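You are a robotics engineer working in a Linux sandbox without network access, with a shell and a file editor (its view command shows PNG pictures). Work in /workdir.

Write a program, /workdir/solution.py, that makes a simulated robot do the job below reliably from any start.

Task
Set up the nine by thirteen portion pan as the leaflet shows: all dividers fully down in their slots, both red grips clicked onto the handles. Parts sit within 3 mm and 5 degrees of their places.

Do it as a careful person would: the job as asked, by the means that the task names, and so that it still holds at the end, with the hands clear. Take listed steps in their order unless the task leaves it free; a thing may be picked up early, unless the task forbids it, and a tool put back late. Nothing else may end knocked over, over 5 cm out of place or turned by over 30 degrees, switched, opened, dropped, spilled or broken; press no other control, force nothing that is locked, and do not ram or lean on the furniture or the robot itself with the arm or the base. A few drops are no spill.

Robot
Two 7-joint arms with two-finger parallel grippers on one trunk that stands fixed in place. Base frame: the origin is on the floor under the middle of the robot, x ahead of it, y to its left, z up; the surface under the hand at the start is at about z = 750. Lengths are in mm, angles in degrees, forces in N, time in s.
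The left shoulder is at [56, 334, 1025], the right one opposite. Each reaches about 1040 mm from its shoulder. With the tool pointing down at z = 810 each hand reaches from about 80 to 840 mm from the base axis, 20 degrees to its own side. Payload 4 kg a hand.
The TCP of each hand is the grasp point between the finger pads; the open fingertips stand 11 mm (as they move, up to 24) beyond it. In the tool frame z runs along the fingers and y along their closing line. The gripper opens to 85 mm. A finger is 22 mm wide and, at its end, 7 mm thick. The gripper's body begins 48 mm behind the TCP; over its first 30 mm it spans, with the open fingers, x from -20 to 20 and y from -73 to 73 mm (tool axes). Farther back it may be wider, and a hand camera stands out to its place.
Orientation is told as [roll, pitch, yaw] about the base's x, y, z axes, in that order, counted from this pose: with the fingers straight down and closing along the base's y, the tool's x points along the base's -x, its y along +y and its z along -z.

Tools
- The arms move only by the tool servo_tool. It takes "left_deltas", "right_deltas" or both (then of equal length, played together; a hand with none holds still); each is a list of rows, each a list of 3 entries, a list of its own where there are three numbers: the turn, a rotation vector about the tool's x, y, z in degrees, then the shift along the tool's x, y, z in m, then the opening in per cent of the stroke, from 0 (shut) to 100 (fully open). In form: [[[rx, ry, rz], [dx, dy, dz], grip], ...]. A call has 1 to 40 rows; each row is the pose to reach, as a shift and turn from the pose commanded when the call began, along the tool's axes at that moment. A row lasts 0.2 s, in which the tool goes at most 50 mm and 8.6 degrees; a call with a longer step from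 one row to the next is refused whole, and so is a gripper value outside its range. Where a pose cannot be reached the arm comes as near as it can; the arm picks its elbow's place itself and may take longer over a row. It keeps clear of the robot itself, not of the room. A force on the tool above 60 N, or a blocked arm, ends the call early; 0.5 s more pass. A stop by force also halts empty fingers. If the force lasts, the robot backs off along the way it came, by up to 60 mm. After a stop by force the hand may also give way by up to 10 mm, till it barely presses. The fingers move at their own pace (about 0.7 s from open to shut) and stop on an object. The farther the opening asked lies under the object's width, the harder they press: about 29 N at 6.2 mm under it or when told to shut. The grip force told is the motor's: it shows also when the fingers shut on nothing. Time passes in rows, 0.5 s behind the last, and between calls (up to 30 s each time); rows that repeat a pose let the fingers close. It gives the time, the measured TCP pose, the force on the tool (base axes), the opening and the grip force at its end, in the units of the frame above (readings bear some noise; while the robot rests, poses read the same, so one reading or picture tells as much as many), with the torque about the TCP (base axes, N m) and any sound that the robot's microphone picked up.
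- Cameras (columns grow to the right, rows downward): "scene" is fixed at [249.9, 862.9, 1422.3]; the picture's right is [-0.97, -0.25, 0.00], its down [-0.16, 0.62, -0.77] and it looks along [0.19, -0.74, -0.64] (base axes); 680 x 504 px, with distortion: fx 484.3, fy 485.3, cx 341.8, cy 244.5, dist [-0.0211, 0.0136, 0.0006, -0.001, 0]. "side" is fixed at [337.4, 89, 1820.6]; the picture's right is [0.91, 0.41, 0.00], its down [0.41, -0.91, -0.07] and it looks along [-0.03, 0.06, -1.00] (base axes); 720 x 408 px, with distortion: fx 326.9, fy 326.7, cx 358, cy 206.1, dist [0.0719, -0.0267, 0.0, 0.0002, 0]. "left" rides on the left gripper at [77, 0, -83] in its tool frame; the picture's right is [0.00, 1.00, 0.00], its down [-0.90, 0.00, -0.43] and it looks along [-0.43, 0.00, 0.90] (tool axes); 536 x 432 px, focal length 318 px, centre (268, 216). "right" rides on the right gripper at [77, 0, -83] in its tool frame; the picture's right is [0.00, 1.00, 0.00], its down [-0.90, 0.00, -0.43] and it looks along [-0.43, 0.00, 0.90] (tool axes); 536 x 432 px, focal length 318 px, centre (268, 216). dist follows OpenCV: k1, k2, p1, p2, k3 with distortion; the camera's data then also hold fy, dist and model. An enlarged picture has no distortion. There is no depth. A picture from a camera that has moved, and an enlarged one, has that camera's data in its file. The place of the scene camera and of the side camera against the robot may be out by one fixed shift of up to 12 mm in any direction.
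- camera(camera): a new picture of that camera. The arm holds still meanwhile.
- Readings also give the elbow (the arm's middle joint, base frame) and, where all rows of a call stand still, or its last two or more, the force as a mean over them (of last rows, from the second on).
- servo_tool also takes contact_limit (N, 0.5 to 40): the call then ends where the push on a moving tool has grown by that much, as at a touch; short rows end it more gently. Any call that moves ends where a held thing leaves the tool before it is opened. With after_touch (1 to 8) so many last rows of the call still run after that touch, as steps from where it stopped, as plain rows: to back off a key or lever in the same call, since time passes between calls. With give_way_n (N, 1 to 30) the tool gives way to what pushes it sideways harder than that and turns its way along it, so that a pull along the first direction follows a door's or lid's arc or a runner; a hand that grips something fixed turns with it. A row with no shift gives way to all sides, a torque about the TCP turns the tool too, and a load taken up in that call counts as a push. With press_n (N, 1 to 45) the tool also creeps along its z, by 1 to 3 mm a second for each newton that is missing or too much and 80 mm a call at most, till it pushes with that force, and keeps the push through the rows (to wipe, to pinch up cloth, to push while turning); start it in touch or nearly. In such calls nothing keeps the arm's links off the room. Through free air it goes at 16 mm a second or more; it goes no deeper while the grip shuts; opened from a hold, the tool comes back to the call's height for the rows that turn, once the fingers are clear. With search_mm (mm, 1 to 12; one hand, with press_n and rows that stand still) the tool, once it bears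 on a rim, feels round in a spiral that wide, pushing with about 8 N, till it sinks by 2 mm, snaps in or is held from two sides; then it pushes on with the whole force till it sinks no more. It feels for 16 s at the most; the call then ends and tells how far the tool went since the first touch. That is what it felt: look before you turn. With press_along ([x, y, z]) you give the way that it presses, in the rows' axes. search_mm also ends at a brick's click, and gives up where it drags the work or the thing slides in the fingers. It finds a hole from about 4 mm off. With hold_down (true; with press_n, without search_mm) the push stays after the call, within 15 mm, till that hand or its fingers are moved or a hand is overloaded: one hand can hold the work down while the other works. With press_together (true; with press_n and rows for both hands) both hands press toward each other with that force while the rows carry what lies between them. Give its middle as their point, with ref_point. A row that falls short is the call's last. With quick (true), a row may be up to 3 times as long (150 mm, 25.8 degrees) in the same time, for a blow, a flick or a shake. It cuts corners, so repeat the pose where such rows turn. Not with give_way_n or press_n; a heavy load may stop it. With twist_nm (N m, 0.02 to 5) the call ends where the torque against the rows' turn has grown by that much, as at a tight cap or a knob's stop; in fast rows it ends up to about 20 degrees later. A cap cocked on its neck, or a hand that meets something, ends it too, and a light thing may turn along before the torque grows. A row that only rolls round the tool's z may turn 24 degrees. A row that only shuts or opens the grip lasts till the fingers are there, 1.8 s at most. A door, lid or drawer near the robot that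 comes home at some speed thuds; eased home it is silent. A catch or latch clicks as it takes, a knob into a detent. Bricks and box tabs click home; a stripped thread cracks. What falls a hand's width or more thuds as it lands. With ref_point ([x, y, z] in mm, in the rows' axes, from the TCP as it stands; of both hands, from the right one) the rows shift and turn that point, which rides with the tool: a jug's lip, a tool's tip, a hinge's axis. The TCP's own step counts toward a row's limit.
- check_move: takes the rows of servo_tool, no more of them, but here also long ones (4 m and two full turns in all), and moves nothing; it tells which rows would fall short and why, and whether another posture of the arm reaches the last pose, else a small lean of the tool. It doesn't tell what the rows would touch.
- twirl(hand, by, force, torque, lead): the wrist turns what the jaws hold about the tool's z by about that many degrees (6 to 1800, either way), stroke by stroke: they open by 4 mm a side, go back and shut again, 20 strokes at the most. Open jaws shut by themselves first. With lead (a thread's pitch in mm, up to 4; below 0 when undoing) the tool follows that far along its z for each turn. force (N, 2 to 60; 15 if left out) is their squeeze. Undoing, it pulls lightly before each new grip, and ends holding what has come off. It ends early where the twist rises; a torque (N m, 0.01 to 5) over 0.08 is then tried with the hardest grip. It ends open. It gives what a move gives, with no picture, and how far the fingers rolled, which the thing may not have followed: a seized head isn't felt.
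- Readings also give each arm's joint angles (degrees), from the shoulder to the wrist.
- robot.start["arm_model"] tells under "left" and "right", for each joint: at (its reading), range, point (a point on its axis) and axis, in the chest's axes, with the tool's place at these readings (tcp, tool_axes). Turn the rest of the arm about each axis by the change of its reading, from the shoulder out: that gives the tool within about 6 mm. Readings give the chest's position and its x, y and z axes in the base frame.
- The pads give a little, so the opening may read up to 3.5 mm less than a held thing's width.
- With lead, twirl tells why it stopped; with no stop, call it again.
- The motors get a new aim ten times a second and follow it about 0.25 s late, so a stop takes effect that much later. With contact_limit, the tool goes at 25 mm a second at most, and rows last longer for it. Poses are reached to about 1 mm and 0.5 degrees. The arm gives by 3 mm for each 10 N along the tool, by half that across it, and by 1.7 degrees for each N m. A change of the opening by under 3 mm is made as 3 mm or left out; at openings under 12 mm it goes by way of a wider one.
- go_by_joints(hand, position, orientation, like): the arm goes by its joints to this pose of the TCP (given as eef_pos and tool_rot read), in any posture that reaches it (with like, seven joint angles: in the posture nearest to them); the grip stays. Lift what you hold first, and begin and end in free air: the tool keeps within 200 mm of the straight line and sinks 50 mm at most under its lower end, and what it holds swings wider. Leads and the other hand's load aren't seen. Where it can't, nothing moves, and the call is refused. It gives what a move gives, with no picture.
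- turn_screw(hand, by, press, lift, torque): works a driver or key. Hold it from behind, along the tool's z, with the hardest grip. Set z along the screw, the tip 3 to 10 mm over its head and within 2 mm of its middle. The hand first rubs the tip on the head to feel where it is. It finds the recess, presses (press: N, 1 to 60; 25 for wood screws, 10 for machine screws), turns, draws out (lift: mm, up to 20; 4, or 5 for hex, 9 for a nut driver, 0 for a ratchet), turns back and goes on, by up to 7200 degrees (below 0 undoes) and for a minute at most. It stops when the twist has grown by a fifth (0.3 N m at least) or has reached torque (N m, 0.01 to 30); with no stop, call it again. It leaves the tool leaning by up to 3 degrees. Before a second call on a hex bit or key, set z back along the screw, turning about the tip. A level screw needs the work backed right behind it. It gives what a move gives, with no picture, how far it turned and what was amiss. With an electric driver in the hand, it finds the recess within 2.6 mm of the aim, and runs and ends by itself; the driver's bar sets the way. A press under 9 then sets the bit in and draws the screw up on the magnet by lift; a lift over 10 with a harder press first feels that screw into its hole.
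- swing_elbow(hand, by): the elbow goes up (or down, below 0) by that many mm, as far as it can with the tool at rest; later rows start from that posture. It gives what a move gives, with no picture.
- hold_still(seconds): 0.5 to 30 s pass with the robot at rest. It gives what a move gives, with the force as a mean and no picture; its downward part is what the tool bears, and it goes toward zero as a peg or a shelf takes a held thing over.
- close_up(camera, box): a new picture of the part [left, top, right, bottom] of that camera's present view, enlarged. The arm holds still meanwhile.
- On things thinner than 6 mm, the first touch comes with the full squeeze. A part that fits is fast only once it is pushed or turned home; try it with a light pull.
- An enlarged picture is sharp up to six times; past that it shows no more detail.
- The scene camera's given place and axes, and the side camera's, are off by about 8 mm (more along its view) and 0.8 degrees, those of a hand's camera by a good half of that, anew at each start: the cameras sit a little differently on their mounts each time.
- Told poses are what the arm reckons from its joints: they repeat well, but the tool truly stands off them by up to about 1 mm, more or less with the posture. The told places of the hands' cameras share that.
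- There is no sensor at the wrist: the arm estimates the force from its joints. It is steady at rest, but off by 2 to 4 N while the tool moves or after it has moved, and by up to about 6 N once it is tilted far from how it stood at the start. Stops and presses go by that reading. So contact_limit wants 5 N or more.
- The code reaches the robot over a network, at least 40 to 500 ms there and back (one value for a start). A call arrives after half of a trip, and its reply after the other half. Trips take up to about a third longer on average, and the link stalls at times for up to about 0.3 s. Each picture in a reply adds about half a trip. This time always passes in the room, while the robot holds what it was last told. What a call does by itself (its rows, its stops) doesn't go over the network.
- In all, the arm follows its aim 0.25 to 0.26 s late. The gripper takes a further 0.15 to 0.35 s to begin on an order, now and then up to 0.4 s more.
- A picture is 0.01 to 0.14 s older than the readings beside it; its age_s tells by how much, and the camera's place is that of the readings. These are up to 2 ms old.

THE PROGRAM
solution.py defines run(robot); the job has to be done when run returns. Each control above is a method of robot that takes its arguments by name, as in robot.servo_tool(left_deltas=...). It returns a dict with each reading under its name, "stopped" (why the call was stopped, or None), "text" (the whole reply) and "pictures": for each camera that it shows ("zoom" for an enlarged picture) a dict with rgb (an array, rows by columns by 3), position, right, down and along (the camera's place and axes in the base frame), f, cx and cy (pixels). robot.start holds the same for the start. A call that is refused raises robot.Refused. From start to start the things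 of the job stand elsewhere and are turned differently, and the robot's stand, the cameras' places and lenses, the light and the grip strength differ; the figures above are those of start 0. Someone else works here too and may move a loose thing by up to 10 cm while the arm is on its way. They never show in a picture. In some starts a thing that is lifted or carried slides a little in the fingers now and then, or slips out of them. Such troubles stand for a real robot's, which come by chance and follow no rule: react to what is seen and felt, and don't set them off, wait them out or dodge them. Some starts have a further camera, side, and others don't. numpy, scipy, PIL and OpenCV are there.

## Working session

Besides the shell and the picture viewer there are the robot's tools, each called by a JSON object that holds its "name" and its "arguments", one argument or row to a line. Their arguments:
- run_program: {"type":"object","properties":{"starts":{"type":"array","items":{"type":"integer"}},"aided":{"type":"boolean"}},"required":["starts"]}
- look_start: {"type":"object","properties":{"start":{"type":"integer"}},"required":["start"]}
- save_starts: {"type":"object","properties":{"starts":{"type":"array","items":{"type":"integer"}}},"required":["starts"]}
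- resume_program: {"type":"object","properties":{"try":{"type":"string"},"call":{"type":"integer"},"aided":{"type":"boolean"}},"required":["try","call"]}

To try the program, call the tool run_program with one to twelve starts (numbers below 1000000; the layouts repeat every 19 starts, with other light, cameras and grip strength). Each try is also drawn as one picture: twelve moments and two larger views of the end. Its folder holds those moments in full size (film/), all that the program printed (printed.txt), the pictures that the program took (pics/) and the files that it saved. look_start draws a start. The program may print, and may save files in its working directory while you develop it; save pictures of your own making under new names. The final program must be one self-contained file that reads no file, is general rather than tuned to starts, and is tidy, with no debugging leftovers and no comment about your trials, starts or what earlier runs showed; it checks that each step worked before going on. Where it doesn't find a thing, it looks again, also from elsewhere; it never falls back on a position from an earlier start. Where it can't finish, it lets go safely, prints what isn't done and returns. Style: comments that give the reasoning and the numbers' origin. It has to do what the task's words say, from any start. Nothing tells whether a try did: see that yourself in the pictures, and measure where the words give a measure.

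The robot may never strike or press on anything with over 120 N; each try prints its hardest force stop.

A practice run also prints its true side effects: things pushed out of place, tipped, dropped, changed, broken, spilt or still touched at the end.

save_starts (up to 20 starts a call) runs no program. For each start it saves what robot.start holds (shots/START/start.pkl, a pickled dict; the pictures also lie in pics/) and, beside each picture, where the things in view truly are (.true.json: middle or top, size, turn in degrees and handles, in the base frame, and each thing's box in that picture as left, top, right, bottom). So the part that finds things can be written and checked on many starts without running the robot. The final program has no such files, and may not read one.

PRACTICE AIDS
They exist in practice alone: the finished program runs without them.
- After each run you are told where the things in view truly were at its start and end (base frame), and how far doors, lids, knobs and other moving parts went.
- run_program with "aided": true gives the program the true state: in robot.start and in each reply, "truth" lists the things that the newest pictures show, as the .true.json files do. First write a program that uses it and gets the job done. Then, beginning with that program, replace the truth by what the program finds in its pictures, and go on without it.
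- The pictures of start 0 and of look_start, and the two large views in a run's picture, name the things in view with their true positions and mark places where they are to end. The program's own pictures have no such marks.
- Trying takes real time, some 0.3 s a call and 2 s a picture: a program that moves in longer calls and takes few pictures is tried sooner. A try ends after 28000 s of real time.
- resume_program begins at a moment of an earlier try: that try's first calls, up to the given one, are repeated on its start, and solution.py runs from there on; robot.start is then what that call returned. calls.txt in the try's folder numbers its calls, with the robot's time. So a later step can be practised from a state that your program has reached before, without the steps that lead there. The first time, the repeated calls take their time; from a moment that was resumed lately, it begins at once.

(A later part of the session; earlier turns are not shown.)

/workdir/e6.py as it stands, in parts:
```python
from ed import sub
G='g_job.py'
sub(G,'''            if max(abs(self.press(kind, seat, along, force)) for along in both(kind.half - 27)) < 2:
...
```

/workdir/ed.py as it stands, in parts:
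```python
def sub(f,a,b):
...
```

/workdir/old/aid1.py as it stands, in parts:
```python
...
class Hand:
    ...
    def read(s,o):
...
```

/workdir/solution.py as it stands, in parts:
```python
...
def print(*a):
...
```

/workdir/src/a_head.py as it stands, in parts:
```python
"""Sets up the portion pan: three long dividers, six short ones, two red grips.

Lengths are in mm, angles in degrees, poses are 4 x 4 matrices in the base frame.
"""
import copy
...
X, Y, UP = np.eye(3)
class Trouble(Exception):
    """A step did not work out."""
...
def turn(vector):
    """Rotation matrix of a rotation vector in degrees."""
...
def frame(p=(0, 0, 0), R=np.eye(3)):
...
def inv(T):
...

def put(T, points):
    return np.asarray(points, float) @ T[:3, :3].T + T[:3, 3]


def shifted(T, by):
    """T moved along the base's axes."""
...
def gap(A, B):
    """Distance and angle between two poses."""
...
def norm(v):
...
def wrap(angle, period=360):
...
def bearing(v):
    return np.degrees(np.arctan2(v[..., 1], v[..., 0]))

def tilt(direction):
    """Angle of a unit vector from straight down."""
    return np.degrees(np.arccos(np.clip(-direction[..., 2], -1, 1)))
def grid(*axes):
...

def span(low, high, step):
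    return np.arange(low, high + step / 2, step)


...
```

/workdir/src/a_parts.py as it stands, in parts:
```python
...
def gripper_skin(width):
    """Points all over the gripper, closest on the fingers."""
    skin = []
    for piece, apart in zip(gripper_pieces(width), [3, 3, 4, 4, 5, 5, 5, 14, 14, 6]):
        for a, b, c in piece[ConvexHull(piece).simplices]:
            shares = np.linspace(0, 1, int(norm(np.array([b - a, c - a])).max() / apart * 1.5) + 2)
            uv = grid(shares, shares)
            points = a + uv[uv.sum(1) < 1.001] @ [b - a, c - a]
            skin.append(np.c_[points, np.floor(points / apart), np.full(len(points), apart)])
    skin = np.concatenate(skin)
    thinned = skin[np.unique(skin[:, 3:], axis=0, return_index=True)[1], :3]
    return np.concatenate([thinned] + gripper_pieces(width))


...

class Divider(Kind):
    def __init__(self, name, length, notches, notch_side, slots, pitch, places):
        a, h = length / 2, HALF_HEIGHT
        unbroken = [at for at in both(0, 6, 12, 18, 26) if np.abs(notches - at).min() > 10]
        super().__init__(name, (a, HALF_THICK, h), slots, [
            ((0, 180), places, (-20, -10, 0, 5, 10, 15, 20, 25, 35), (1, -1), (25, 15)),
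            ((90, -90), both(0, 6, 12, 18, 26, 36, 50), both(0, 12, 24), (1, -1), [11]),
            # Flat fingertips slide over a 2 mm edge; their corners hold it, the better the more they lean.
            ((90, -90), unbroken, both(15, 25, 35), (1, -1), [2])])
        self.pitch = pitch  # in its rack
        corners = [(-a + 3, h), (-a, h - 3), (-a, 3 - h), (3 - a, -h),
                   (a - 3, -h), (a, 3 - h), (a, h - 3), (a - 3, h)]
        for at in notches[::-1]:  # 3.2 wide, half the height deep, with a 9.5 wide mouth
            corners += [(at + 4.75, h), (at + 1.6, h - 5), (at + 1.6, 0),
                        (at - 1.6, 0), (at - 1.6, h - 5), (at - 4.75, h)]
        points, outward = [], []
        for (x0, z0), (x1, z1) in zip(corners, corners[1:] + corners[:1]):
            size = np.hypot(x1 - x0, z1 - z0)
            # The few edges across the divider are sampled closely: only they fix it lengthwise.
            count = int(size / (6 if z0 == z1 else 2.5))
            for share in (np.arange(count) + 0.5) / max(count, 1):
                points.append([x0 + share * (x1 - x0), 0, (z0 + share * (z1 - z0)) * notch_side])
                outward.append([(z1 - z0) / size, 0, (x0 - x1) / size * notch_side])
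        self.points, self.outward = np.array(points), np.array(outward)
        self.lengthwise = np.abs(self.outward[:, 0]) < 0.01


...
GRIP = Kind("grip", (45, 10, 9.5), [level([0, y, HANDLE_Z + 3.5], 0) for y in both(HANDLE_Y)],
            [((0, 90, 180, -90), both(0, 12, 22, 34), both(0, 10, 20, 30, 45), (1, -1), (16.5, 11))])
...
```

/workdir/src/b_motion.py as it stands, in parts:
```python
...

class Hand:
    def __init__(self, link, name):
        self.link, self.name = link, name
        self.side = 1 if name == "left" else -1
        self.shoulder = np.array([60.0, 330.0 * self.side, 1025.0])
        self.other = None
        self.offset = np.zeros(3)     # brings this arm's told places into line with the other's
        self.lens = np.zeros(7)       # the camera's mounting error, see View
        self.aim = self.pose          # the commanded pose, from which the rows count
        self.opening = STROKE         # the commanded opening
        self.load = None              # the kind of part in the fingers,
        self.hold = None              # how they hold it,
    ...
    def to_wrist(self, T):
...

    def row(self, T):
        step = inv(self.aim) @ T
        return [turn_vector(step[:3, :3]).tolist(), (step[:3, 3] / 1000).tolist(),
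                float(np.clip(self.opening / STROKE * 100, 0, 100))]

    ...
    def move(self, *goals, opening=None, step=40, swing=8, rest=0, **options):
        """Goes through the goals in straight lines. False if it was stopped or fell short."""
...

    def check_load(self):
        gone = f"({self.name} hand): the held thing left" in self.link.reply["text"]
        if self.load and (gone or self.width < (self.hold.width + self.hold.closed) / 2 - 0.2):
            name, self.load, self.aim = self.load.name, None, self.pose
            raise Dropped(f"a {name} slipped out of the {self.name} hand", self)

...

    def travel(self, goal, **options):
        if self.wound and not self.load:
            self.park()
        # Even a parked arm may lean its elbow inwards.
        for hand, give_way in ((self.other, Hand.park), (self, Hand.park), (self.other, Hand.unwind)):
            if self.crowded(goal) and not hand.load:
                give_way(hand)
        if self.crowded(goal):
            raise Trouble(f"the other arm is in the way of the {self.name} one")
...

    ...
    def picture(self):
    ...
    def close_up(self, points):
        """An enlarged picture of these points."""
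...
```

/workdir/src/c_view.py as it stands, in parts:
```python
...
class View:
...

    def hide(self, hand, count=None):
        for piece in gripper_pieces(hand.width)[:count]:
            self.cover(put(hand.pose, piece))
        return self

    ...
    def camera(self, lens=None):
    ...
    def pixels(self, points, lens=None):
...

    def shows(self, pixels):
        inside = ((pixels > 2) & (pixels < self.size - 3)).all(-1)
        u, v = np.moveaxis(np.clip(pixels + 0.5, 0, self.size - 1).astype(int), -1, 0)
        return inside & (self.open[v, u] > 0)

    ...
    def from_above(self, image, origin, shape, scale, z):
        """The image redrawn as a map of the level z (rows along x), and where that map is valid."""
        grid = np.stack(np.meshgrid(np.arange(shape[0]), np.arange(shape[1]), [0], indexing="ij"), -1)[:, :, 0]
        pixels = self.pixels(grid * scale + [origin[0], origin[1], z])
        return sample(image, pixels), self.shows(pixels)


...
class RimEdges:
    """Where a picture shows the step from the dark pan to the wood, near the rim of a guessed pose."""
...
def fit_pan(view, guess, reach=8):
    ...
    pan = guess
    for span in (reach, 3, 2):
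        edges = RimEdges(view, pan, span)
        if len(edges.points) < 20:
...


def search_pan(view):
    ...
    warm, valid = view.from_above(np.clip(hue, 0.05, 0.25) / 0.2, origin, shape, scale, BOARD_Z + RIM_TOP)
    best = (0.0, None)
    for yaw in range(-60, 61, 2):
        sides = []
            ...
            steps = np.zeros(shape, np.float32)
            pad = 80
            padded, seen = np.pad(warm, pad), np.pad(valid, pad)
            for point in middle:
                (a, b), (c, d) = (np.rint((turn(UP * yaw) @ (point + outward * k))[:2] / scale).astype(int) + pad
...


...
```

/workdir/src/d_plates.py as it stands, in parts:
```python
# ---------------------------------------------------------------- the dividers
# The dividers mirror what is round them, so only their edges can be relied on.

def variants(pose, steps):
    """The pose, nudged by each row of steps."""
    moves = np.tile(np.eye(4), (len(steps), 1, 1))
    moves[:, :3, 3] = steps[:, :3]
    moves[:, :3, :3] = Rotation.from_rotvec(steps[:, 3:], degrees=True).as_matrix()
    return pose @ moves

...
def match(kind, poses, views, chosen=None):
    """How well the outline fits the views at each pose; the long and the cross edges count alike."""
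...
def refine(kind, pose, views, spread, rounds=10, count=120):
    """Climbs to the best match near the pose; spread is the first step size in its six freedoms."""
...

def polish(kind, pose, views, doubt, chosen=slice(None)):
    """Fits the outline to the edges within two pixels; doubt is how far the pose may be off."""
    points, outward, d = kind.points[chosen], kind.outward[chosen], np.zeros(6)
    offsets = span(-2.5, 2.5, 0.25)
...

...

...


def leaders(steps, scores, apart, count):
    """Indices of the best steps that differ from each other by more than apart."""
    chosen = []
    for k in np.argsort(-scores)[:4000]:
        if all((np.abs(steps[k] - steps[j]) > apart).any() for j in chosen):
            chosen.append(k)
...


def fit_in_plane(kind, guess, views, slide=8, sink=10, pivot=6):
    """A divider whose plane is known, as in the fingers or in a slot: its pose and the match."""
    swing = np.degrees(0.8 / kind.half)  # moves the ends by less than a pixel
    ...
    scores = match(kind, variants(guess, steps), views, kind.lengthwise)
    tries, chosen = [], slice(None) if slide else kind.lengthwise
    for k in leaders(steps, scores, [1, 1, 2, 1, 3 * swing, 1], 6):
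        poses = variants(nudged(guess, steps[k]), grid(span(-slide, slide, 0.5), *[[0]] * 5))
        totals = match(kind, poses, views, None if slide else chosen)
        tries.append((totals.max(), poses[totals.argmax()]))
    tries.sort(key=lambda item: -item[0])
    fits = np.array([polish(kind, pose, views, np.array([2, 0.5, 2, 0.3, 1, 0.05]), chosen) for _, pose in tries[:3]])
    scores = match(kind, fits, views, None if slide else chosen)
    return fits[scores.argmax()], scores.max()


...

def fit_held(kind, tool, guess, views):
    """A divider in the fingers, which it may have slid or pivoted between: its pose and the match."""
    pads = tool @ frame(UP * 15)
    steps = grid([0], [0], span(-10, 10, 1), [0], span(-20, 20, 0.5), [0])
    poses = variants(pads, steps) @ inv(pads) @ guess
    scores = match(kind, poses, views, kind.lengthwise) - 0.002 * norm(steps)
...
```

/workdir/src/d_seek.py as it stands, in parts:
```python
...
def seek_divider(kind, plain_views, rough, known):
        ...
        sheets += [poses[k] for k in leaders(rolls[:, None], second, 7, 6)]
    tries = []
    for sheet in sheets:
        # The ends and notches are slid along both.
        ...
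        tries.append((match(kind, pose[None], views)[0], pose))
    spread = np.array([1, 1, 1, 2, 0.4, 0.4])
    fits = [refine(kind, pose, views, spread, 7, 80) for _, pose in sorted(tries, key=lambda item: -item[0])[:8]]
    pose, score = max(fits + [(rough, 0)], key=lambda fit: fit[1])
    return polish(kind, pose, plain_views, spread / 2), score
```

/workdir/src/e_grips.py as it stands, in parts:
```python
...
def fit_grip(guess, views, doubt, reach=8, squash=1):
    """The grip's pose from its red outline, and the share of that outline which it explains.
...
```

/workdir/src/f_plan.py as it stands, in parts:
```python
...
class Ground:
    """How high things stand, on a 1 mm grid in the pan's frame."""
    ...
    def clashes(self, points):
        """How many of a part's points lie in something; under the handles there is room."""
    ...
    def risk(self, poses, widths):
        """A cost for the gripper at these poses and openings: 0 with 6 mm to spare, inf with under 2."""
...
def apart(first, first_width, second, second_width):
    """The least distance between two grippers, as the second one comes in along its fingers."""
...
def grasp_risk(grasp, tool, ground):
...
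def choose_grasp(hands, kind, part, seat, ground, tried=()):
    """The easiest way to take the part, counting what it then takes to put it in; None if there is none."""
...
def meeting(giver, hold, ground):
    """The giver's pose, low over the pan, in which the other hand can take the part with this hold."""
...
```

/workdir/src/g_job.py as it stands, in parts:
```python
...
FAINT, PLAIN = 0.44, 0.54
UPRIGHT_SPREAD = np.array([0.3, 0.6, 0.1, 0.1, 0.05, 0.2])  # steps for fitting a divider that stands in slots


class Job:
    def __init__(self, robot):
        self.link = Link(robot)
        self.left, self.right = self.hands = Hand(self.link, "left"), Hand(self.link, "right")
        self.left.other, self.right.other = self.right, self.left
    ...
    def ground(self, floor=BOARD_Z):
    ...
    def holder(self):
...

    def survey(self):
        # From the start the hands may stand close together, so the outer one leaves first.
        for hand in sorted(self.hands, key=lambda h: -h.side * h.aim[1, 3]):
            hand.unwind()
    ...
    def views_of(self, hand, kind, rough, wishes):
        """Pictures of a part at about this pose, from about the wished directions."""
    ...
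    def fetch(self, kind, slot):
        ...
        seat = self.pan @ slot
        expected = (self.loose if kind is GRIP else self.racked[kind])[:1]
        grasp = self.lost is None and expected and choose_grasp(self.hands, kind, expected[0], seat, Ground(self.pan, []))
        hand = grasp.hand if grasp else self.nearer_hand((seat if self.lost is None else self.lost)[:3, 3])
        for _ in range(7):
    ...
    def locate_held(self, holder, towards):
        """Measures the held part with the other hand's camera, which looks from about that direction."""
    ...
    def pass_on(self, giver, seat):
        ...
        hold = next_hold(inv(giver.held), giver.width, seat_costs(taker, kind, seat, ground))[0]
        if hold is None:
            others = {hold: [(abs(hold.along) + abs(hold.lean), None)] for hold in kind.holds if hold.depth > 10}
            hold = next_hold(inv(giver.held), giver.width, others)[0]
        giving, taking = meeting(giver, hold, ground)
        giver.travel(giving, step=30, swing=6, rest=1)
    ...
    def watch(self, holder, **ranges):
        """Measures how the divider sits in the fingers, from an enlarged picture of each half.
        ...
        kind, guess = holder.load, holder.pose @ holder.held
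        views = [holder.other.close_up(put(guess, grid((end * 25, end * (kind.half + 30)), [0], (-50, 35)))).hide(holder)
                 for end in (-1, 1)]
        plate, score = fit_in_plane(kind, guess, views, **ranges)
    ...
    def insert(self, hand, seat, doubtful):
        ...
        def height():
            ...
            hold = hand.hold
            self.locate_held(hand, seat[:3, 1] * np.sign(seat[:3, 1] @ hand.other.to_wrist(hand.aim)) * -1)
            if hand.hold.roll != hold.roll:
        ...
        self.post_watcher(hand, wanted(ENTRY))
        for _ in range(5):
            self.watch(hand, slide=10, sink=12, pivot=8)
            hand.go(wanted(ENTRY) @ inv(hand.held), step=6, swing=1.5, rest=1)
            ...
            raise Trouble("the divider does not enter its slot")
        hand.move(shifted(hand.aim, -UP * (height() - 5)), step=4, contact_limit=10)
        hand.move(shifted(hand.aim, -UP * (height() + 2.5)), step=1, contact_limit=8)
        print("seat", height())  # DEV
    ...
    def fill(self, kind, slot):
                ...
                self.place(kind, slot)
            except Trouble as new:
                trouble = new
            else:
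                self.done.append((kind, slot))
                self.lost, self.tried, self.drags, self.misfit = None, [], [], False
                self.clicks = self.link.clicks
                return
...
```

```bash
cd /workdir && cat src/f_plan.py; cat build.sh; cat src/dev.py
```

```text
# ---------------------------------------------------------------- where there is room

def block(pose, middle, half):
    """The corners of a box, given in the pose's frame."""
    return put(pose, grid(*[(-v, v) for v in half]) + middle)


def pan_blocks(pan):
    """Floor, walls and the pairs of ribs that make the slots."""
    blocks = [block(pan, [0, 0, PAN_FLOOR / 2], [*RIM, PAN_FLOOR / 2])]
    for s in (-1, 1):
        blocks += [block(pan, [s * RIM[0], 0, RIM_TOP / 2], [1.5, RIM[1], RIM_TOP / 2]),
                   block(pan, [0, s * RIM[1], RIM_TOP / 2], [RIM[0], 1.5, RIM_TOP / 2])]
        blocks += [block(pan, [x, s * (RIM[1] - 4.5), 23], [4.5, 3.5, 23]) for x in LONG_AT]
        blocks += [block(pan, [s * (RIM[0] - 4.5), y, 23], [3.5, 4.5, 23]) for y in SHORT_AT]
    return blocks


def handle_blocks(pan):
    reach = (HANDLE_Y - RIM[1]) / 2
    return ([block(pan, [0, y, HANDLE_Z], [HANDLE_HALF + 3, 3, 3]) for y in both(HANDLE_Y)] +
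            [block(pan, [x, y, HANDLE_Z], [3, reach, 3]) for x, y in grid(both(HANDLE_HALF), both(RIM[1] + reach))])


def rack_blocks(kind, last):
    """The rack's 8 mm base and its two rows of posts, from the pose of its outermost divider.

    last's y axis points along the rack, towards the pan.
    """
    half = (len(kind.slots) - 1) * kind.pitch / 2
    return [block(last, [0, half, -27], [95, half + 15, 4])] + [
        block(last, [x, k * kind.pitch, -20], [6, 7, 11]) for x in both(85) for k in range(len(kind.slots))]


class Ground:
    """How high things stand, on a 1 mm grid in the pan's frame."""

    CORNER, SHAPE = np.array([-450, -650]), (900, 1300)

    def __init__(self, pan, blocks, floor=BOARD_Z):
        self.pan = pan
        # The leaflet leans back at 54 degrees, from 150 mm behind the pan's middle at the nearest.
        leaflet = np.clip(TABLE_Z + 1.37 * (np.arange(self.SHAPE[0]) + self.CORNER[0] - 150), floor, TABLE_Z + 265)
        self.solid = np.maximum(self.tops(pan_blocks(pan) + blocks), leaflet[:, None].astype(np.float32))
        self.height = np.maximum(self.solid, self.tops(handle_blocks(pan)))
        self.tight, self.wide = (cv2.dilate(self.height, np.ones((size, size), np.uint8)) for size in (5, 13))

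    def tops(self, blocks):
        height = np.zeros(self.SHAPE, np.float32)
        for corners in sorted(blocks, key=lambda corners: corners[:, 2].max()):
            cv2.fillConvexPoly(height, cv2.convexHull(self.cells(corners)[:, ::-1].copy()), corners[:, 2].max())
        return height

    def cells(self, points):
        cells = np.rint(put(inv(self.pan), points)[..., :2] - self.CORNER)
        return np.clip(cells, 0, np.array(self.SHAPE) - 1).astype(np.int32)

    def over(self, points, height=None):
        """How high the points are over what is under them."""
        cells = self.cells(points)
        return points[..., 2] - (self.height if height is None else height)[cells[..., 0], cells[..., 1]]

    def clashes(self, points):
        """How many of a part's points lie in something; under the handles there is room."""
        under = (points[..., 2] < BOARD_Z + HANDLE_Z - 6) & (self.over(points, self.solid) > -2.5)
        return ((self.over(points) < -2.5) & ~under).sum(-1)

    def risk(self, poses, widths):
        """A cost for the gripper at these poses and openings: 0 with 6 mm to spare, inf with under 2."""
        points = np.concatenate([put(T, gripper_skin(round(width))) for T, width in zip(poses, widths)])
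        points = points[points[:, 2] < TABLE_Z + 270]
        if self.over(points, self.tight).min() < 0:
            return np.inf
        return 12.0 * (self.over(points, self.wide).min() < 0)


def apart(first, first_width, second, second_width):
    """The least distance between two grippers, as the second one comes in along its fingers."""
    skin = gripper_skin(round(second_width))
    points = np.concatenate([put(inv(first) @ backed(second, back), skin) for back in (0, 20, 45)])
    return gripper_tree(round(first_width)).query(points, distance_upper_bound=20)[0].min()


@functools.lru_cache(None)
def gripper_tree(width):
    return cKDTree(gripper_skin(width))


# ---------------------------------------------------------------- choosing a hold

HAND_OVER_COST = 100.0


def seat_costs(hand, kind, seat, ground, holds=None):
    """For each hold with which this hand can put the part in: a cost, and the seat (end for end or not)."""
    found = {}
    for hold, end in itertools.product(kind.holds if holds is None else holds, (seat, seat @ HALF_TURN)):
        tool = end @ hold.pose
        if hold.roll == 0 and tilt(tool[:3, 2]) < 31:
            strain = hand.strain(np.array([tool, shifted(tool, UP * 80)])).max()
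            if strain < 15:
                cost = (5 * strain + 0.03 * abs(hand.roll(tool)) + 0.3 * abs(hold.lean) + 40 * (hold.along / kind.half) ** 2
                        + ground.risk([shifted(tool, UP * 1.5)], [hold.opening]))
                if cost < np.inf:
                    found.setdefault(hold, []).append((cost, end))
    return found


def next_hold(tool, width, finals):
    """The cheapest of the final holds that leaves room for a gripper at tool (in the part's frame), and its cost."""
    along = (tool[:3, 3] + tool[:3, 2] * 15)[0]
    costs = {hold: min(cost for cost, _ in ways) + 25 - hold.depth for hold, ways in finals.items()}
    for hold in sorted(costs, key=costs.get):
        if abs(hold.along - along) > 32 and apart(tool, width + 14, hold.pose, hold.opening + 6) > 9:
            return hold, costs[hold]
    return None, HAND_OVER_COST


class Grasp:
    """A hold, taken skew by some degrees about the part's length; the part rights itself in the fingers."""

    def __init__(self, hand, hold, skew):
        self.hand, self.hold, self.skew = hand, hold, skew
        swing = frame(hold.middle) @ frame(R=turn(X * skew)) @ frame(-hold.middle)
        slant = abs(np.sin(np.radians(skew)))
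        # A pinch has to reach down to the lower edge; other holds open wider instead.
        self.pose = backed(swing @ hold.pose, -HALF_HEIGHT * slant * hold.pinch)
        self.opening = hold.opening + hold.depth * slant * (not hold.pinch)


def upright_skew(part):
    """The skew that sets a tool upright."""
    return wrap(-np.degrees(np.arctan2(part[2, 1], part[2, 2])), 90)


def grasp_risk(grasp, tool, ground):
    # The tips of a shallow pinch are meant to touch down.
    low = backed(tool, 3) if grasp.hold.shallow else tool
    return ground.risk([low, low, backed(tool, 25), backed(tool, 60)], [grasp.hold.width] + [grasp.opening] * 3)


def choose_grasp(hands, kind, part, seat, ground, tried=()):
    """The easiest way to take the part, counting what it then takes to put it in; None if there is none."""
    finals = {hand: seat_costs(hand, kind, seat, ground) for hand in (hands[0], hands[0].other)}
    giver = hands[0].other if hands[0].other.load else None
    spare = functools.lru_cache(None)(lambda hand, hold: next_hold(hold.pose, hold.width, finals[hand])[1])
    upright = upright_skew(part)
    skews = both(0, 15, 30, 45) + ([upright] if abs(upright) > 2 else [])
    options = []
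    for hand, skew in itertools.product(hands, skews):
        grasps = [Grasp(hand, hold, skew) for hold in kind.holds
                  if not (hold.pinch and (giver or abs(skew) > 31)) and tilt((part @ hold.pose)[:3, 2]) < 125
                  and not (hold.shallow and abs(skew - upright) > 2)]  # both tips have to reach the board
        tools = part @ np.array([grasp.pose for grasp in grasps])
        strains = np.max([hand.strain(T) for T in (tools, backed(tools, 60), frame(UP * 70) @ tools)], 0)
        for grasp, tool, strain, slant in zip(grasps, tools, strains, tilt(tools[:, :3, 2])):
            if strain < 15 and slant < (100 if giver else 65):
                hold = grasp.hold
                cost = (5 * strain + 0.03 * abs(hand.roll(tool)) + 0.005 * slant ** 2 + 0.03 * skew ** 2
                        + (0.1 + 0.7 * hold.pinch + hold.shallow) * abs(hold.along) - hold.depth
                        + (1.5 * (35 - abs(hold.lean)) if hold.shallow else 0.2 * abs(hold.lean))
                        + 0.03 * abs(tool[1, 3] - hand.shoulder[1])
                        + 25 * sum(gap(tool, before)[0] < 10 and gap(tool, before)[1] < 10 for before in tried))
                ways = [cost + 0.2 * gap(part, end)[1] for cost, end in finals[hand].get(hold, [])]
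                options.append((cost + min(ways + [HAND_OVER_COST]), bool(ways), grasp, tool))
    best = (np.inf, None)
    for cost, final, grasp, tool in sorted(options, key=lambda option: option[0]):
        if cost > best[0]:
            break
        hand, hold = grasp.hand, grasp.hold
        cost += grasp_risk(grasp, tool, ground)
        if cost >= best[0] or not (apart(giver.pose, giver.width + 14, tool, grasp.opening) >= 6 if giver
                                   else hand.keeps_clear(tool)):
            continue
        if not final:
            cost += spare(hand.other, hold)
        best = min(best, (cost, grasp), key=lambda option: option[0])
    return best[1]


def way_out(hand, ground):
    """The shifts that bring the hand's part to where it can go straight up, as it may lie under a handle."""
    points, skin = put(hand.pose @ hand.held, hand.load.cloud), put(hand.pose, gripper_skin(round(hand.width)))

    def cost(stops):
        way = path([frame()] + [frame(stop) for stop in stops + [stops[-1] + UP * 60]], 4, 1)
        shifts = np.array([T[:3, 3] for T in way])[:, None]
        knocks = (ground.over(skin[skin[:, 2] < RACK_TOP] + shifts) < -3).any()
        return max(0, ground.clashes(points + shifts).max() - ground.clashes(points)) + 50 * knocks + 0.02 * norm(stops[-1])

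    if cost([np.zeros(3)]) < 1:
        return []
    # The heights are those that clear the board, a rack's base and its posts.
    return min(([UP * height, UP * height + distance * slid(ground.pan, [0, 0, way])[:3, 0]]
                for height, distance, way in grid((3, 12, 27), (0, 15, 25, 40, 60), range(0, 360, 45))), key=cost)


def choose_drag(hands, kind, part, ground, earlier):
    """For a part that can't be taken: a hand, its pose and opening to press on it, and the shift into the open.

    The directions of the earlier shifts, which have not freed it, come last.
    """
    heading, points = level(part[:3, 3], bearing(part[:3, 0])), put(part, kind.cloud)
    # Off whatever props it up, it will lie on its nearest side.
    roll = 90 * np.round(np.degrees(np.arctan2(part[2, 1], part[2, 2])) / 90)
    flat = heading @ frame(R=turn(X * roll))
    flat = shifted(flat, UP * (put(part, kind.corners)[:, 2].min() - put(flat, kind.corners)[:, 2].min()))
    grasps = [Grasp(None, hold, 0) for hold in kind.holds
              if abs(hold.lean) == 35 * hold.shallow and abs(hold.along) < 13 and hold.depth < 16]
    grasps = [grasp for grasp in grasps if tilt((flat @ grasp.pose)[:3, 2]) < 40]
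    drags = []
    for way in range(0, 360, 10):
        for distance in span(4, 200, 4):
            shift = slid(heading, [0, 0, way])[:3, 0] * distance
            # The board ends 230 mm before the pan's middle.
            if ground.clashes(points + shift) > ground.clashes(points) + 4 or put(inv(ground.pan), part[:3, 3] + shift)[0] < -205:
                break
            there = shifted(flat, shift)
            usable = [] if ground.clashes(put(there, kind.cloud)) else grasps
            risk = min([grasp_risk(grasp, there @ grasp.pose, ground) for grasp in usable] + [100])
            # If no place within a straight line is open, a long drag at least gives a new outlook.
            repeats = sum(unit(shift) @ unit(before) > 0.8 for before in earlier)
            drags.append(((4 * risk + distance if risk < 100 else 700 - distance) + 150 * repeats, shift))
            if risk == 0:
                break
    presses = []
    for hand, along, across, yaw, lean, width in itertools.product(
            hands, both(0, 0.15, 0.3, 0.5, 0.7), both(0, 0.45), (90, -90), both(0, 15), (30, 0)):
        tips = put(part, [along * kind.half, 0, across * kind.size[2]])
        R = heading[:3, :3] @ pointing(yaw, lean)
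        tool = frame(tips + UP * (kind.size[1] + 3 + FINGER_HALF * abs(R[2, 0])) - R[:, 2] * tip_length(width), R)
        cost = (5 * hand.strain(tool) + 0.03 * abs(hand.roll(tool)) + 40 * abs(along) + 30 * abs(across) + abs(lean)
                + 0.5 * width + 0.03 * abs(tool[1, 3] - hand.shoulder[1]))
        presses.append((cost, hand, tool, width))
    presses = [press for press in sorted(presses, key=lambda press: press[0])
               if press[0] < 150 and ground.risk([press[2]], [press[3]]) < np.inf and press[1].keeps_clear(press[2])]
    for _, shift in sorted(drags, key=lambda drag: drag[0]):
        for _, hand, tool, width in presses:
            way = path([tool, shifted(tool, shift)], 8, 1)
            if hand.strain(way[-1]) < 15 and ground.risk(way, [width] * len(way)) < np.inf:
                return hand, tool, width, shift
    raise Trouble(f"the {kind.name} can't be taken where it lies")


def meeting(giver, hold, ground):
    """The giver's pose, low over the pan, in which the other hand can take the part with this hold."""
    taker, options = giver.other, []
    for x, y, yaw, roll in grid((-80, -30, 0), (-50, 0, 50), span(0, 330, 30), span(0, 345, 15)):
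        part = ground.pan @ level([x, y, 0], yaw) @ frame(R=turn(X * roll))
        giving, taking = part @ inv(giver.held), part @ hold.pose
        slants = tilt(np.array([giving[:3, 2], taking[:3, 2]]))
        if slants.max() < 95:
            corners = np.r_[put(part, giver.load.corners), put(giving, HAND_CORNERS), put(taking, HAND_CORNERS)]
            lift = frame(UP * (CARRY_Z + 10 - corners[:, 2].min()))
            giving, taking = lift @ giving, lift @ taking
            cost = (5 * giver.strain(np.array([giving, backed(giving, 60)])).max()
                    + 5 * taker.strain(np.array([taking, backed(taking, 90)])).max()
                    + 0.005 * slants @ slants + 0.2 * abs(wrap(yaw, 180)) + 0.1 * abs(x) + 0.05 * gap(giving, giver.aim)[1]
                    + 0.05 * (abs(giver.roll(giving)) + abs(taker.roll(taking))))
            options.append((cost, giving, taking))
    for cost, giving, taking in sorted(options, key=lambda option: option[0])[:40]:
        if (taker.room([backed(taking, 90)], giving) > 22 and ground.risk([giving, backed(taking, 90)], [60, 30]) == 0
                and giver.can_reach(giver.way_to(giving))):
            return giving, taking
    raise Trouble("the hands can't meet to pass the part")


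def viewpoints(hand, target, distance, wishes, ground):
    """Tool poses from which the camera sees the target from about the wished directions, in a handy order."""
    # The target shows 10 degrees over the picture's middle, clear of the fingers.
    above, places = eye_pose(UP * distance, 0, 10), []
    theirs, radii = hand.other.balls()
    for slant, azimuth in [(0, 0)] + grid((15, 30, 42, 54), span(0, 340, 20)).tolist():
        swing = turn(turn(UP * azimuth) @ Y * slant)
        sight = target + np.outer(span(30, distance, 4), swing @ UP)
        hidden = ground.over(sight).min() < 0 or (norm(sight[:, None] - theirs[2:22]) - radii[2:22]).min() < 5
        poses = np.array([frame(target, swing @ turn(UP * spin)) @ above for spin in range(0, 360, 30)])
        leaning_back = (hand.to_elbow(poses)[:, :2] * unit(hand.to_wrist(poses)[:, :2])).sum(1) < 20
        costs = (3 * hand.strain(poses) + 0.06 * np.abs(hand.roll(poses)) + 0.002 * tilt(poses[:, :3, 2]) ** 2
                 + 6 * leaning_back + 25 * hidden + 0.4 * np.maximum(0, 20 - hand.bend(poses)))
        for k in np.argsort(costs)[:5]:
            clear = ground.over(put(poses[k], HAND_CORNERS)).min() > 50
            if costs[k] < 60 and clear and (not hand.other.load or hand.room([poses[k]]) > 30):
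                places.append((costs[k], swing @ UP, poses[k]))
                break
    chosen = []
    for wish in wishes:
        if places:
            _, direction, pose = min(places, key=lambda place: place[0] + np.degrees(norm(place[1] - unit(wish))))
            places = [place for place in places if np.degrees(norm(place[1] - direction)) > 18]
            chosen.append(pose)
    return min(itertools.permutations(chosen),
               key=lambda order: sum(gap(a, b)[1] for a, b in zip((hand.aim,) + order, order)))
#!/bin/bash
# build.sh [extra dev files]
cd /workdir/src; P=$(ls a_head.py a_parts.py b_motion.py c_view.py d_plates.py d_seek.py e_*.py f_*.py g_*.py 2>/dev/null)
if [ "$1" = final ]; then cat $P | grep -v "# DEV$" > ../solution.py; else cat $P "$@" dev.py > ../solution.py; fi
cd ..; python -m py_compile solution.py && wc -l solution.py


# ======== development harness ========
import builtins, pickle, time, traceback
_LOG = open('log.txt', 'w')
def print(*a):
    builtins.print(*a, file=_LOG, flush=True)
np.set_printoptions(legacy="1.25", precision=1, suppress=True, linewidth=200)
class Spy:
    def __init__(s, robot):
        s.r = robot; s.start = robot.start; s.Refused = robot.Refused; s.n = 0; s.truth = robot.start.get('truth'); s.f = open('replies.pkl', 'wb'); s.hook = None
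        pickle.dump(robot.start, s.f)
    def __getattr__(s, name):
        def call(**kw):
            if s.hook: s.hook(s, name, kw)
            try: o = getattr(s.r, name)(**kw)
            except s.Refused as e:
                print('   REFUSED', name, e); pickle.dump(('refused', name, str(e)), s.f); raise
            s.n += 1
            keep = dict(o)
            if name not in ('camera', 'close_up'): keep['pictures'] = {}
            pickle.dump((s.n, name, kw, keep), s.f); s.f.flush()
            if o.get('truth') is not None and name in ('camera', 'close_up'): s.truth = o['truth']
            h = kw.get('hand') or kw.get('camera') or ('left' if 'left_deltas' in kw else 'right')
            extra = [l[:160] for l in o['text'].split('\n') if not l.startswith(('left', 'right', 'chest', 'time_s'))]
            if name in ('servo_tool', 'go_by_joints'):
                opt = {k: v for k, v in kw.items() if k in ('contact_limit', 'press_n', 'give_way_n')}
                print(f"   #{s.n} {o['time_s']:.0f}s {h[0]} {name[:2]}", np.array(o[h + '_eef_pos']), np.round(o[h + '_tool_rot']).astype(int), 'F', np.round(o[h + '_wrist_force']).astype(int), 'w', o[h + '_grip_width'], 'q', np.round(o[h + '_joint angles']).astype(int), opt or '', extra or '')
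            elif name == 'check_move': print(f"   #{s.n} check {h[0]}", extra)
            else: print(f"   #{s.n} {name} {h}", kw.get('box', ''), [l for l in extra if 'heard' in l] or '')
            return o
        return call
def truth_near(kind, part):
    ts = [t for t in (SPY.truth or []) if kind.name in t['name'] and 'holder' not in t['name']]
    if not ts: return ''
    t = min(ts, key=lambda t: norm(t['centre'] - part[:3, 3]))
    return 'err %s tilt %s' % (np.round(part[:3, 3] - t['centre']).astype(int), t['tilt'])
_run = run
SPY = None
def run(robot):
    global SPY
    SPY = Spy(robot); t = time.process_time()
    if 'dev_setup' in globals(): dev_setup(SPY)
    try: _run(SPY)
    except Exception: print(traceback.format_exc()); builtins.print(traceback.format_exc()[-600:])
    builtins.print(''.join(l for l in open('log.txt') if 'again' in l or l.startswith(('Stopped','All nine')))[-900:])
    print('cpu', round(time.process_time() - t))
```

```bash
cd /workdir && ./build.sh final && awk 'length>120{print FILENAME":"FNR": "length}' solution.py | wc -l; awk 'length>120{print FNR": "$0}' solution.py; python -m pyflakes --version; python -m pycodestyle --version; python -m flake8 --version; python -m pylint --version
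```

```text
2065 solution.py
9
946:         fits.append(refine(kind, slides[match(kind, slides, views).argmax()], views, np.array([1, 1, 1, 2, 0.4, 0.4]), 7, 80))
1154:     fits = [fit_grip(pose @ frame(R=turn(X * roll)), views, doubt) for pose in (rough, upright) for roll in range(0, 360, 90)]
1261:                 cost = (5 * strain + 0.03 * abs(hand.roll(tool)) + 0.3 * abs(hold.lean) + 40 * (hold.along / kind.half) ** 2
1348:         return max(0, ground.clashes(points + shifts).max() - ground.clashes(points)) + 50 * knocks + 0.02 * norm(stops[-1])
1375:             if ground.clashes(points + shift) > ground.clashes(points) + 4 or put(inv(ground.pan), part[:3, 3] + shift)[0] < -205:
1417:                     + 0.005 * slants @ slants + 0.2 * abs(wrap(yaw, 180)) + 0.1 * abs(x) + 0.05 * gap(giving, giver.aim)[1]
1607:             views = self.views_of(hand, kind, rough, [UP] + [UP + 0.6 * way for way in (across, -across, along, -along)])
1658:         grasp = self.lost is None and expected and choose_grasp(self.hands, kind, expected[0], seat, Ground(self.pan, []))
1836:         views = [holder.other.close_up(put(guess, grid((end * 25, end * (kind.half + 30)), [0], (-50, 35)))).hide(holder)
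python3.13: No module named pyflakes
python3.13: No module named pycodestyle
python3.13: No module named flake8
python3.13: No module named pylint
```

```bash
cd /workdir && cat > e7.py <<'EOF'
from ed import sub
# ---- a_head
sub('a_head.py','''"""Sets up the portion pan: three long dividers, six short ones, two red grips.

Lengths are in mm, angles in degrees, poses are 4 x 4 matrices in the base frame.
"""''','''"""Sets up the portion pan as its leaflet shows: three long dividers, six short ones, two red grips.

The slots leave about a millimetre of play, less than the cameras' told places are off. So the hand
cameras are first calibrated on the pan's rim, and while one hand lowers a divider the other one
watches it. Each divider is then felt to be down at both ends; each grip has to be heard to click and
seen on its handle. A part that slips or is moved is sought in the pictures and taken from where it lies.

Lengths are in mm, angles in degrees, forces in N; poses are 4 x 4 matrices in the base frame.
The weights in the costs only rank choices; what must not happen is ruled out by separate limits.
"""''')
sub('a_head.py','''v[..., 0]))

def tilt''','''v[..., 0]))


def tilt''')
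sub('a_head.py','''def put(T, points):
''','''def put(T, points):
    """Points given in the frame T, in the frame that T is given in."""
''')
sub('a_head.py','''def span(low, high, step):
''','''def span(low, high, step):
    """From low to high, both included."""
''')
# ---- a_parts
sub('a_parts.py','for piece, apart in zip(','for piece, pitch in zip(')
sub('a_parts.py','.max() / apart * 1.5)','.max() / pitch * 1.5)')
sub('a_parts.py','np.floor(points / apart), np.full(len(points), apart)','np.floor(points / pitch), np.full(len(points), pitch)')
sub('a_parts.py','''class Divider(Kind):
''','''class Divider(Kind):
    """A notched sheet; points and outward sample its outline, and places are where the fingers may sit."""

''')
# ---- c_view
s=open('src/c_view.py').read(); open('src/c_view.py','w').write('\n'+s)
sub('c_view.py','''        grid = np.stack(np.meshgrid(''','''        cells = np.stack(np.meshgrid(''')
sub('c_view.py','self.pixels(grid * scale','self.pixels(cells * scale')
sub('c_view.py','for span in (reach, 3, 2):\n        edges = RimEdges(view, pan, span)','for width in (reach, 3, 2):\n        edges = RimEdges(view, pan, width)')
sub('c_view.py','''    def hide(self, hand, count=None):
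''','''    def hide(self, hand, count=None):
        """Takes that hand's gripper, or the first pieces of it, out of the picture."""
''')
sub('c_view.py','''    def shows(self, pixels):
''','''    def shows(self, pixels):
        """Which of the pixels lie in the picture and are not covered."""
''')
sub('c_view.py','''    best = (0.0, None)
    for yaw in range(-60, 61, 2):''','''    best, pad = (0.0, None), 80
    padded, seen = np.pad(warm, pad), np.pad(valid, pad)
    for yaw in range(-60, 61, 2):''')
sub('c_view.py','''            pad = 80
            padded, seen = np.pad(warm, pad), np.pad(valid, pad)
''','')
# ---- d_plates
s=open('src/d_plates.py').read(); open('src/d_plates.py','w').write('\n'+s)
sub('d_plates.py','def leaders(steps, scores, apart, count):\n    """Indices of the best steps that differ from each other by more than apart."""','def leaders(steps, scores, margin, count):\n    """Indices of the best steps that differ from each other by more than the margin."""')
sub('d_plates.py','steps[j]) > apart).any()','steps[j]) > margin).any()')
sub('d_plates.py','''[1]))



def fit_held''','''[1]))


def fit_held''')
sub('d_plates.py','''        fits.append(refine(kind, slides[match(kind, slides, views).argmax()], views, np.array([1, 1, 1, 2, 0.4, 0.4]), 7, 80))''',
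'''        fits.append(refine(kind, slides[match(kind, slides, views).argmax()], views, FREE_SPREAD, 7, 80))''')
sub('d_plates.py','''edges can be relied on.

''','''edges can be relied on.

# First steps of a fit (three shifts, three turns), for a divider that stands in slots and for any other.
UPRIGHT_SPREAD = np.array([0.3, 0.6, 0.1, 0.1, 0.05, 0.2])
FREE_SPREAD = np.array([1, 1, 1, 2, 0.4, 0.4])


''')
sub('d_plates.py','''    tries, chosen = [], slice(None) if slide else kind.lengthwise
''','''    tries = []
''')
sub('d_plates.py','''        totals = match(kind, poses, views, None if slide else chosen)''','''        totals = match(kind, poses, views)''')
sub('d_plates.py','''np.array([2, 0.5, 2, 0.3, 1, 0.05]), chosen) for _, pose in tries[:3]])
    scores = match(kind, fits, views, None if slide else chosen)''','''np.array([2, 0.5, 2, 0.3, 1, 0.05])) for _, pose in tries[:3]])
    scores = match(kind, fits, views)''')
sub('d_plates.py','def fit_in_plane(kind, guess, views, slide=8, sink=10, pivot=6):\n    """A divider whose plane is known, as in the fingers or in a slot: its pose and the match."""',
 'def fit_in_plane(kind, guess, views, slide, sink, pivot):\n    """The pose and the match of a divider that may have moved that far, but only within its plane."""')
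sub('d_plates.py','def polish(kind, pose, views, doubt, chosen=slice(None)):','def polish(kind, pose, views, doubt):')
sub('d_plates.py','points, outward, d = kind.points[chosen], kind.outward[chosen], np.zeros(6)','points, outward, d = kind.points, kind.outward, np.zeros(6)')
s=open('src/d_seek.py').read(); open('src/d_seek.py','w').write('\n'+s)
sub('d_seek.py','''    spread = np.array([1, 1, 1, 2, 0.4, 0.4])
    fits = [refine(kind, pose, views, spread, 7, 80)''','''    fits = [refine(kind, pose, views, FREE_SPREAD, 7, 80)''')
sub('d_seek.py','plain_views, spread / 2)','plain_views, FREE_SPREAD / 2)')
sub('g_job.py','''UPRIGHT_SPREAD = np.array([0.3, 0.6, 0.1, 0.1, 0.05, 0.2])  # steps for fitting a divider that stands in slots
''','')
# ---- e_grips
sub('e_grips.py','''    fits = [fit_grip(pose @ frame(R=turn(X * roll)), views, doubt) for pose in (rough, upright) for roll in range(0, 360, 90)]''',
'''    fits = [fit_grip(pose @ frame(R=turn(X * roll)), views, doubt)
            for pose in (rough, upright) for roll in range(0, 360, 90)]''')
# ---- f_plan
sub('f_plan.py','''                cost = (5 * strain + 0.03 * abs(hand.roll(tool)) + 0.3 * abs(hold.lean) + 40 * (hold.along / kind.half) ** 2
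                        + ground.risk([shifted(tool, UP * 1.5)], [hold.opening]))''','''                cost = (5 * strain + 0.03 * abs(hand.roll(tool)) + 0.3 * abs(hold.lean)
                        + 40 * (hold.along / kind.half) ** 2 + ground.risk([shifted(tool, UP * 1.5)], [hold.opening]))''')
sub('f_plan.py','''        return max(0, ground.clashes(points + shifts).max() - ground.clashes(points)) + 50 * knocks + 0.02 * norm(stops[-1])''',
'''        clashes = ground.clashes(points + shifts).max() - ground.clashes(points)
        return max(0, clashes) + 50 * knocks + 0.02 * norm(stops[-1])''')
sub('f_plan.py','''            # The board ends 230 mm before the pan's middle.
            if ground.clashes(points + shift) > ground.clashes(points) + 4 or put(inv(ground.pan), part[:3, 3] + shift)[0] < -205:
                break
            there = shifted(flat, shift)
''','''            there = shifted(flat, shift)
            at_edge = put(inv(ground.pan), part[:3, 3] + shift)[0] < -205  # the board ends at -230
            if at_edge or ground.clashes(points + shift) > ground.clashes(points) + 4:
                break
''')
sub('f_plan.py','''                    + 0.005 * slants @ slants + 0.2 * abs(wrap(yaw, 180)) + 0.1 * abs(x) + 0.05 * gap(giving, giver.aim)[1]
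                    + 0.05 * (abs(giver.roll(giving)) + abs(taker.roll(taking))))''','''                    + 0.005 * slants @ slants + 0.2 * abs(wrap(yaw, 180)) + 0.1 * abs(x)
                    + 0.05 * (gap(giving, giver.aim)[1] + abs(giver.roll(giving)) + abs(taker.roll(taking))))''')
sub('f_plan.py','HAND_OVER_COST = 100.0','HAND_OVER_COST = 100.0  # passing a part to the other hand comes after any fair direct way')
sub('f_plan.py','''def grasp_risk(grasp, tool, ground):
    # The tips of a shallow pinch are meant to touch down.
''','''def grasp_risk(grasp, tool, ground):
    """The risk of coming in and shutting; the tips of a shallow pinch are meant to touch down."""
''')
# ---- g_job
sub('g_job.py','''            views = self.views_of(hand, kind, rough, [UP] + [UP + 0.6 * way for way in (across, -across, along, -along)])''',
'''            wishes = [UP] + [UP + 0.6 * way for way in (across, -across, along, -along)]
            views = self.views_of(hand, kind, rough, wishes)''')
sub('g_job.py','''        expected = (self.loose if kind is GRIP else self.racked[kind])[:1]
        grasp = self.lost is None and expected and choose_grasp(self.hands, kind, expected[0], seat, Ground(self.pan, []))
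''','''        # The hand that is likely to take it does the looking.
        expected = (self.loose if kind is GRIP else self.racked[kind]) if self.lost is None else []
        grasp = expected and choose_grasp(self.hands, kind, expected[0], seat, Ground(self.pan, []))
''')
sub('g_job.py','''        views = [holder.other.close_up(put(guess, grid((end * 25, end * (kind.half + 30)), [0], (-50, 35)))).hide(holder)
                 for end in (-1, 1)]''','''        halves = [grid((end * 25, end * (kind.half + 30)), [0], (-50, 35)) for end in (-1, 1)]
        views = [holder.other.close_up(put(guess, half)).hide(holder) for half in halves]''')
sub('g_job.py','''class Job:
    def __init__''','''class Job:
    """What is known of the scene, and the steps of the work."""

    def __init__''')
sub('g_job.py','''    def survey(self):
''','''    def survey(self):
        """Finds the pan, calibrates both hand cameras on its rim, and finds racks and grips."""
''')
sub('g_job.py','''        giving, taking = meeting(giver, hold, ground)''','''        if hold is None:
            raise Trouble(f"there is no room on the {kind.name} for the {taker.name} hand")
        giving, taking = meeting(giver, hold, ground)''')
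sub('g_job.py','''            self.locate_held(hand, seat[:3, 1] * np.sign(seat[:3, 1] @ hand.other.to_wrist(hand.aim)) * -1)''','''            self.locate_held(hand, -seat[:3, 1] * np.sign(seat[:3, 1] @ hand.other.to_wrist(hand.aim)))''')
sub('g_job.py','''            except Trouble as new:
                trouble = new
''','''            except Trouble as new:
                trouble = new
            except (ValueError, cv2.error):
                trouble = Trouble("the pictures gave nothing to measure")
                print(traceback.format_exc()); builtins.print(traceback.format_exc()[-500:])  # DEV
''')
sub('g_job.py','''        hand.move(shifted(hand.aim, -UP * (height() - 5)), step=4, contact_limit=10)
''','''        # It slides down freely; the last millimetres go slowly, until it is felt to stand on the floor.
        hand.move(shifted(hand.aim, -UP * (height() - 5)), step=4, contact_limit=10)
''')
sub('g_job.py','''        for _ in range(5):
            self.watch(hand, slide=10''','''        # Each round lines it up over the slots, and tries whether both ends go in.
        for _ in range(5):
            self.watch(hand, slide=10''')
sub('b_motion.py','''class Hand:
    def __init__''','''class Hand:
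    """One arm with its gripper and camera."""

    def __init__''')
sub('b_motion.py','''    def travel(self, goal, **options):
''','''    def travel(self, goal, **options):
        """Goes to the goal over the top of everything; the other arm makes way if it has to."""
''')
sub('b_motion.py','''    def check_load(self):
''','''    def check_load(self):
        """Raises Dropped if the robot says so, or if the fingers have shut farther than the part allows."""
''')
sub('b_motion.py','''    def row(self, T):
''','''    def row(self, T):
        """The servo_tool row that leads from the aim to T."""
''')
EOF
python e7.py && grep -n "fit_in_plane\|polish(" src/*.py && ./build.sh final && awk 'length>120{print FNR": "$0}' solution.py; cat > lint.py <<'EOF'
import ast,re,sys
src=open('solution.py').read(); t=ast.parse(src)
names=[n.id for n in ast.walk(t) if isinstance(n,ast.Name) and isinstance(n.ctx,ast.Load)]+[n.attr for n in ast.walk(t) if isinstance(n,ast.Attribute) and isinstance(n.ctx,ast.Load)]
S=set(names)
for n in ast.walk(t):
    if isinstance(n,(ast.FunctionDef,ast.ClassDef)) and n.name not in S and not n.name.startswith('__') and n.name!='run': print('unused def',n.name)
    if isinstance(n,ast.Attribute) and isinstance(n.ctx,ast.Store) and n.attr not in S: print('unused attr',n.attr)
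    if isinstance(n,ast.FunctionDef):
        st={m.id for m in ast.walk(n) if isinstance(m,ast.Name) and isinstance(m.ctx,ast.Store)}|{a.arg for a in n.args.args}
        ld={m.id for m in ast.walk(n) if isinstance(m,ast.Name) and isinstance(m.ctx,ast.Load)}
        for v in st-ld-{'_','self'}: print('unused local',n.name,v)
top=set()
for n in t.body:
    if isinstance(n,ast.Assign):
        for m in ast.walk(n):
            if isinstance(m,ast.Name) and isinstance(m.ctx,ast.Store) and m.id not in S: print('unused global',m.id)
    if isinstance(n,(ast.FunctionDef,ast.ClassDef)): top.add(n.name)
for n in ast.walk(t):
    if isinstance(n,ast.FunctionDef):
        st={m.id for m in ast.walk(n) if isinstance(m,ast.Name) and isinstance(m.ctx,ast.Store)}|{a.arg for a in n.args.args}
        if st&top: print('shadow',n.name,st&top)
L=src.split('\n')
for i,l in enumerate(L):
    if re.match(r'(def|class|@|# -----)',l) and not L[i-1].startswith('@'):
        k=0
        while L[i-1-k]=='': k+=1
        if k!=2 and not (k==1 and L[i-2].startswith('#')): print('blank',i+1,k,l)
print([l for l in L if 'print(' in l])
EOF
python lint.py
```

```text
src/d_plates.py:81:def polish(kind, pose, views, doubt):
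src/d_plates.py:119:def fit_in_plane(kind, guess, views, slide, sink, pivot):
src/d_plates.py:130:    fits = np.array([polish(kind, pose, views, np.array([2, 0.5, 2, 0.3, 1, 0.05])) for _, pose in tries[:3]])
src/d_seek.py:82:    return polish(kind, pose, plain_views, FREE_SPREAD / 2), score
src/g_job.py:406:        plate, score = fit_in_plane(kind, guess, views, **ranges)
2100 solution.py
blank 797 3 # ---------------------------------------------------------------- the dividers
['                    print(f"{trouble}; trying again")', '                print(trouble)', '        print("All nine dividers are down in their slots and both grips have clicked on.")', '        print(f"Stopped, as {trouble}. Not in place: {\', \'.join(missing)}.")']
```

```bash
cd /workdir && tail -c 200 src/c_view.py | cat -A | tail -4; python - <<'EOF'
s=open('src/c_view.py').read().rstrip('\n')+'\n'; open('src/c_view.py','w').write(s)
EOF
./build.sh final && python lint.py && cp solution.py old/final_020.py && ./build.sh
```

```text
    if any(fit_pan(view, pan, 3) is None for view in views):$
        raise Trouble(f"the {hand.name} camera's views of the pan do not agree")$
    return pan$
$
2099 solution.py
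['                    print(f"{trouble}; trying again")', '                print(trouble)', '        print("All nine dividers are down in their slots and both grips have clicked on.")', '        print(f"Stopped, as {trouble}. Not in place: {\', \'.join(missing)}.")']
2169 solution.py
```

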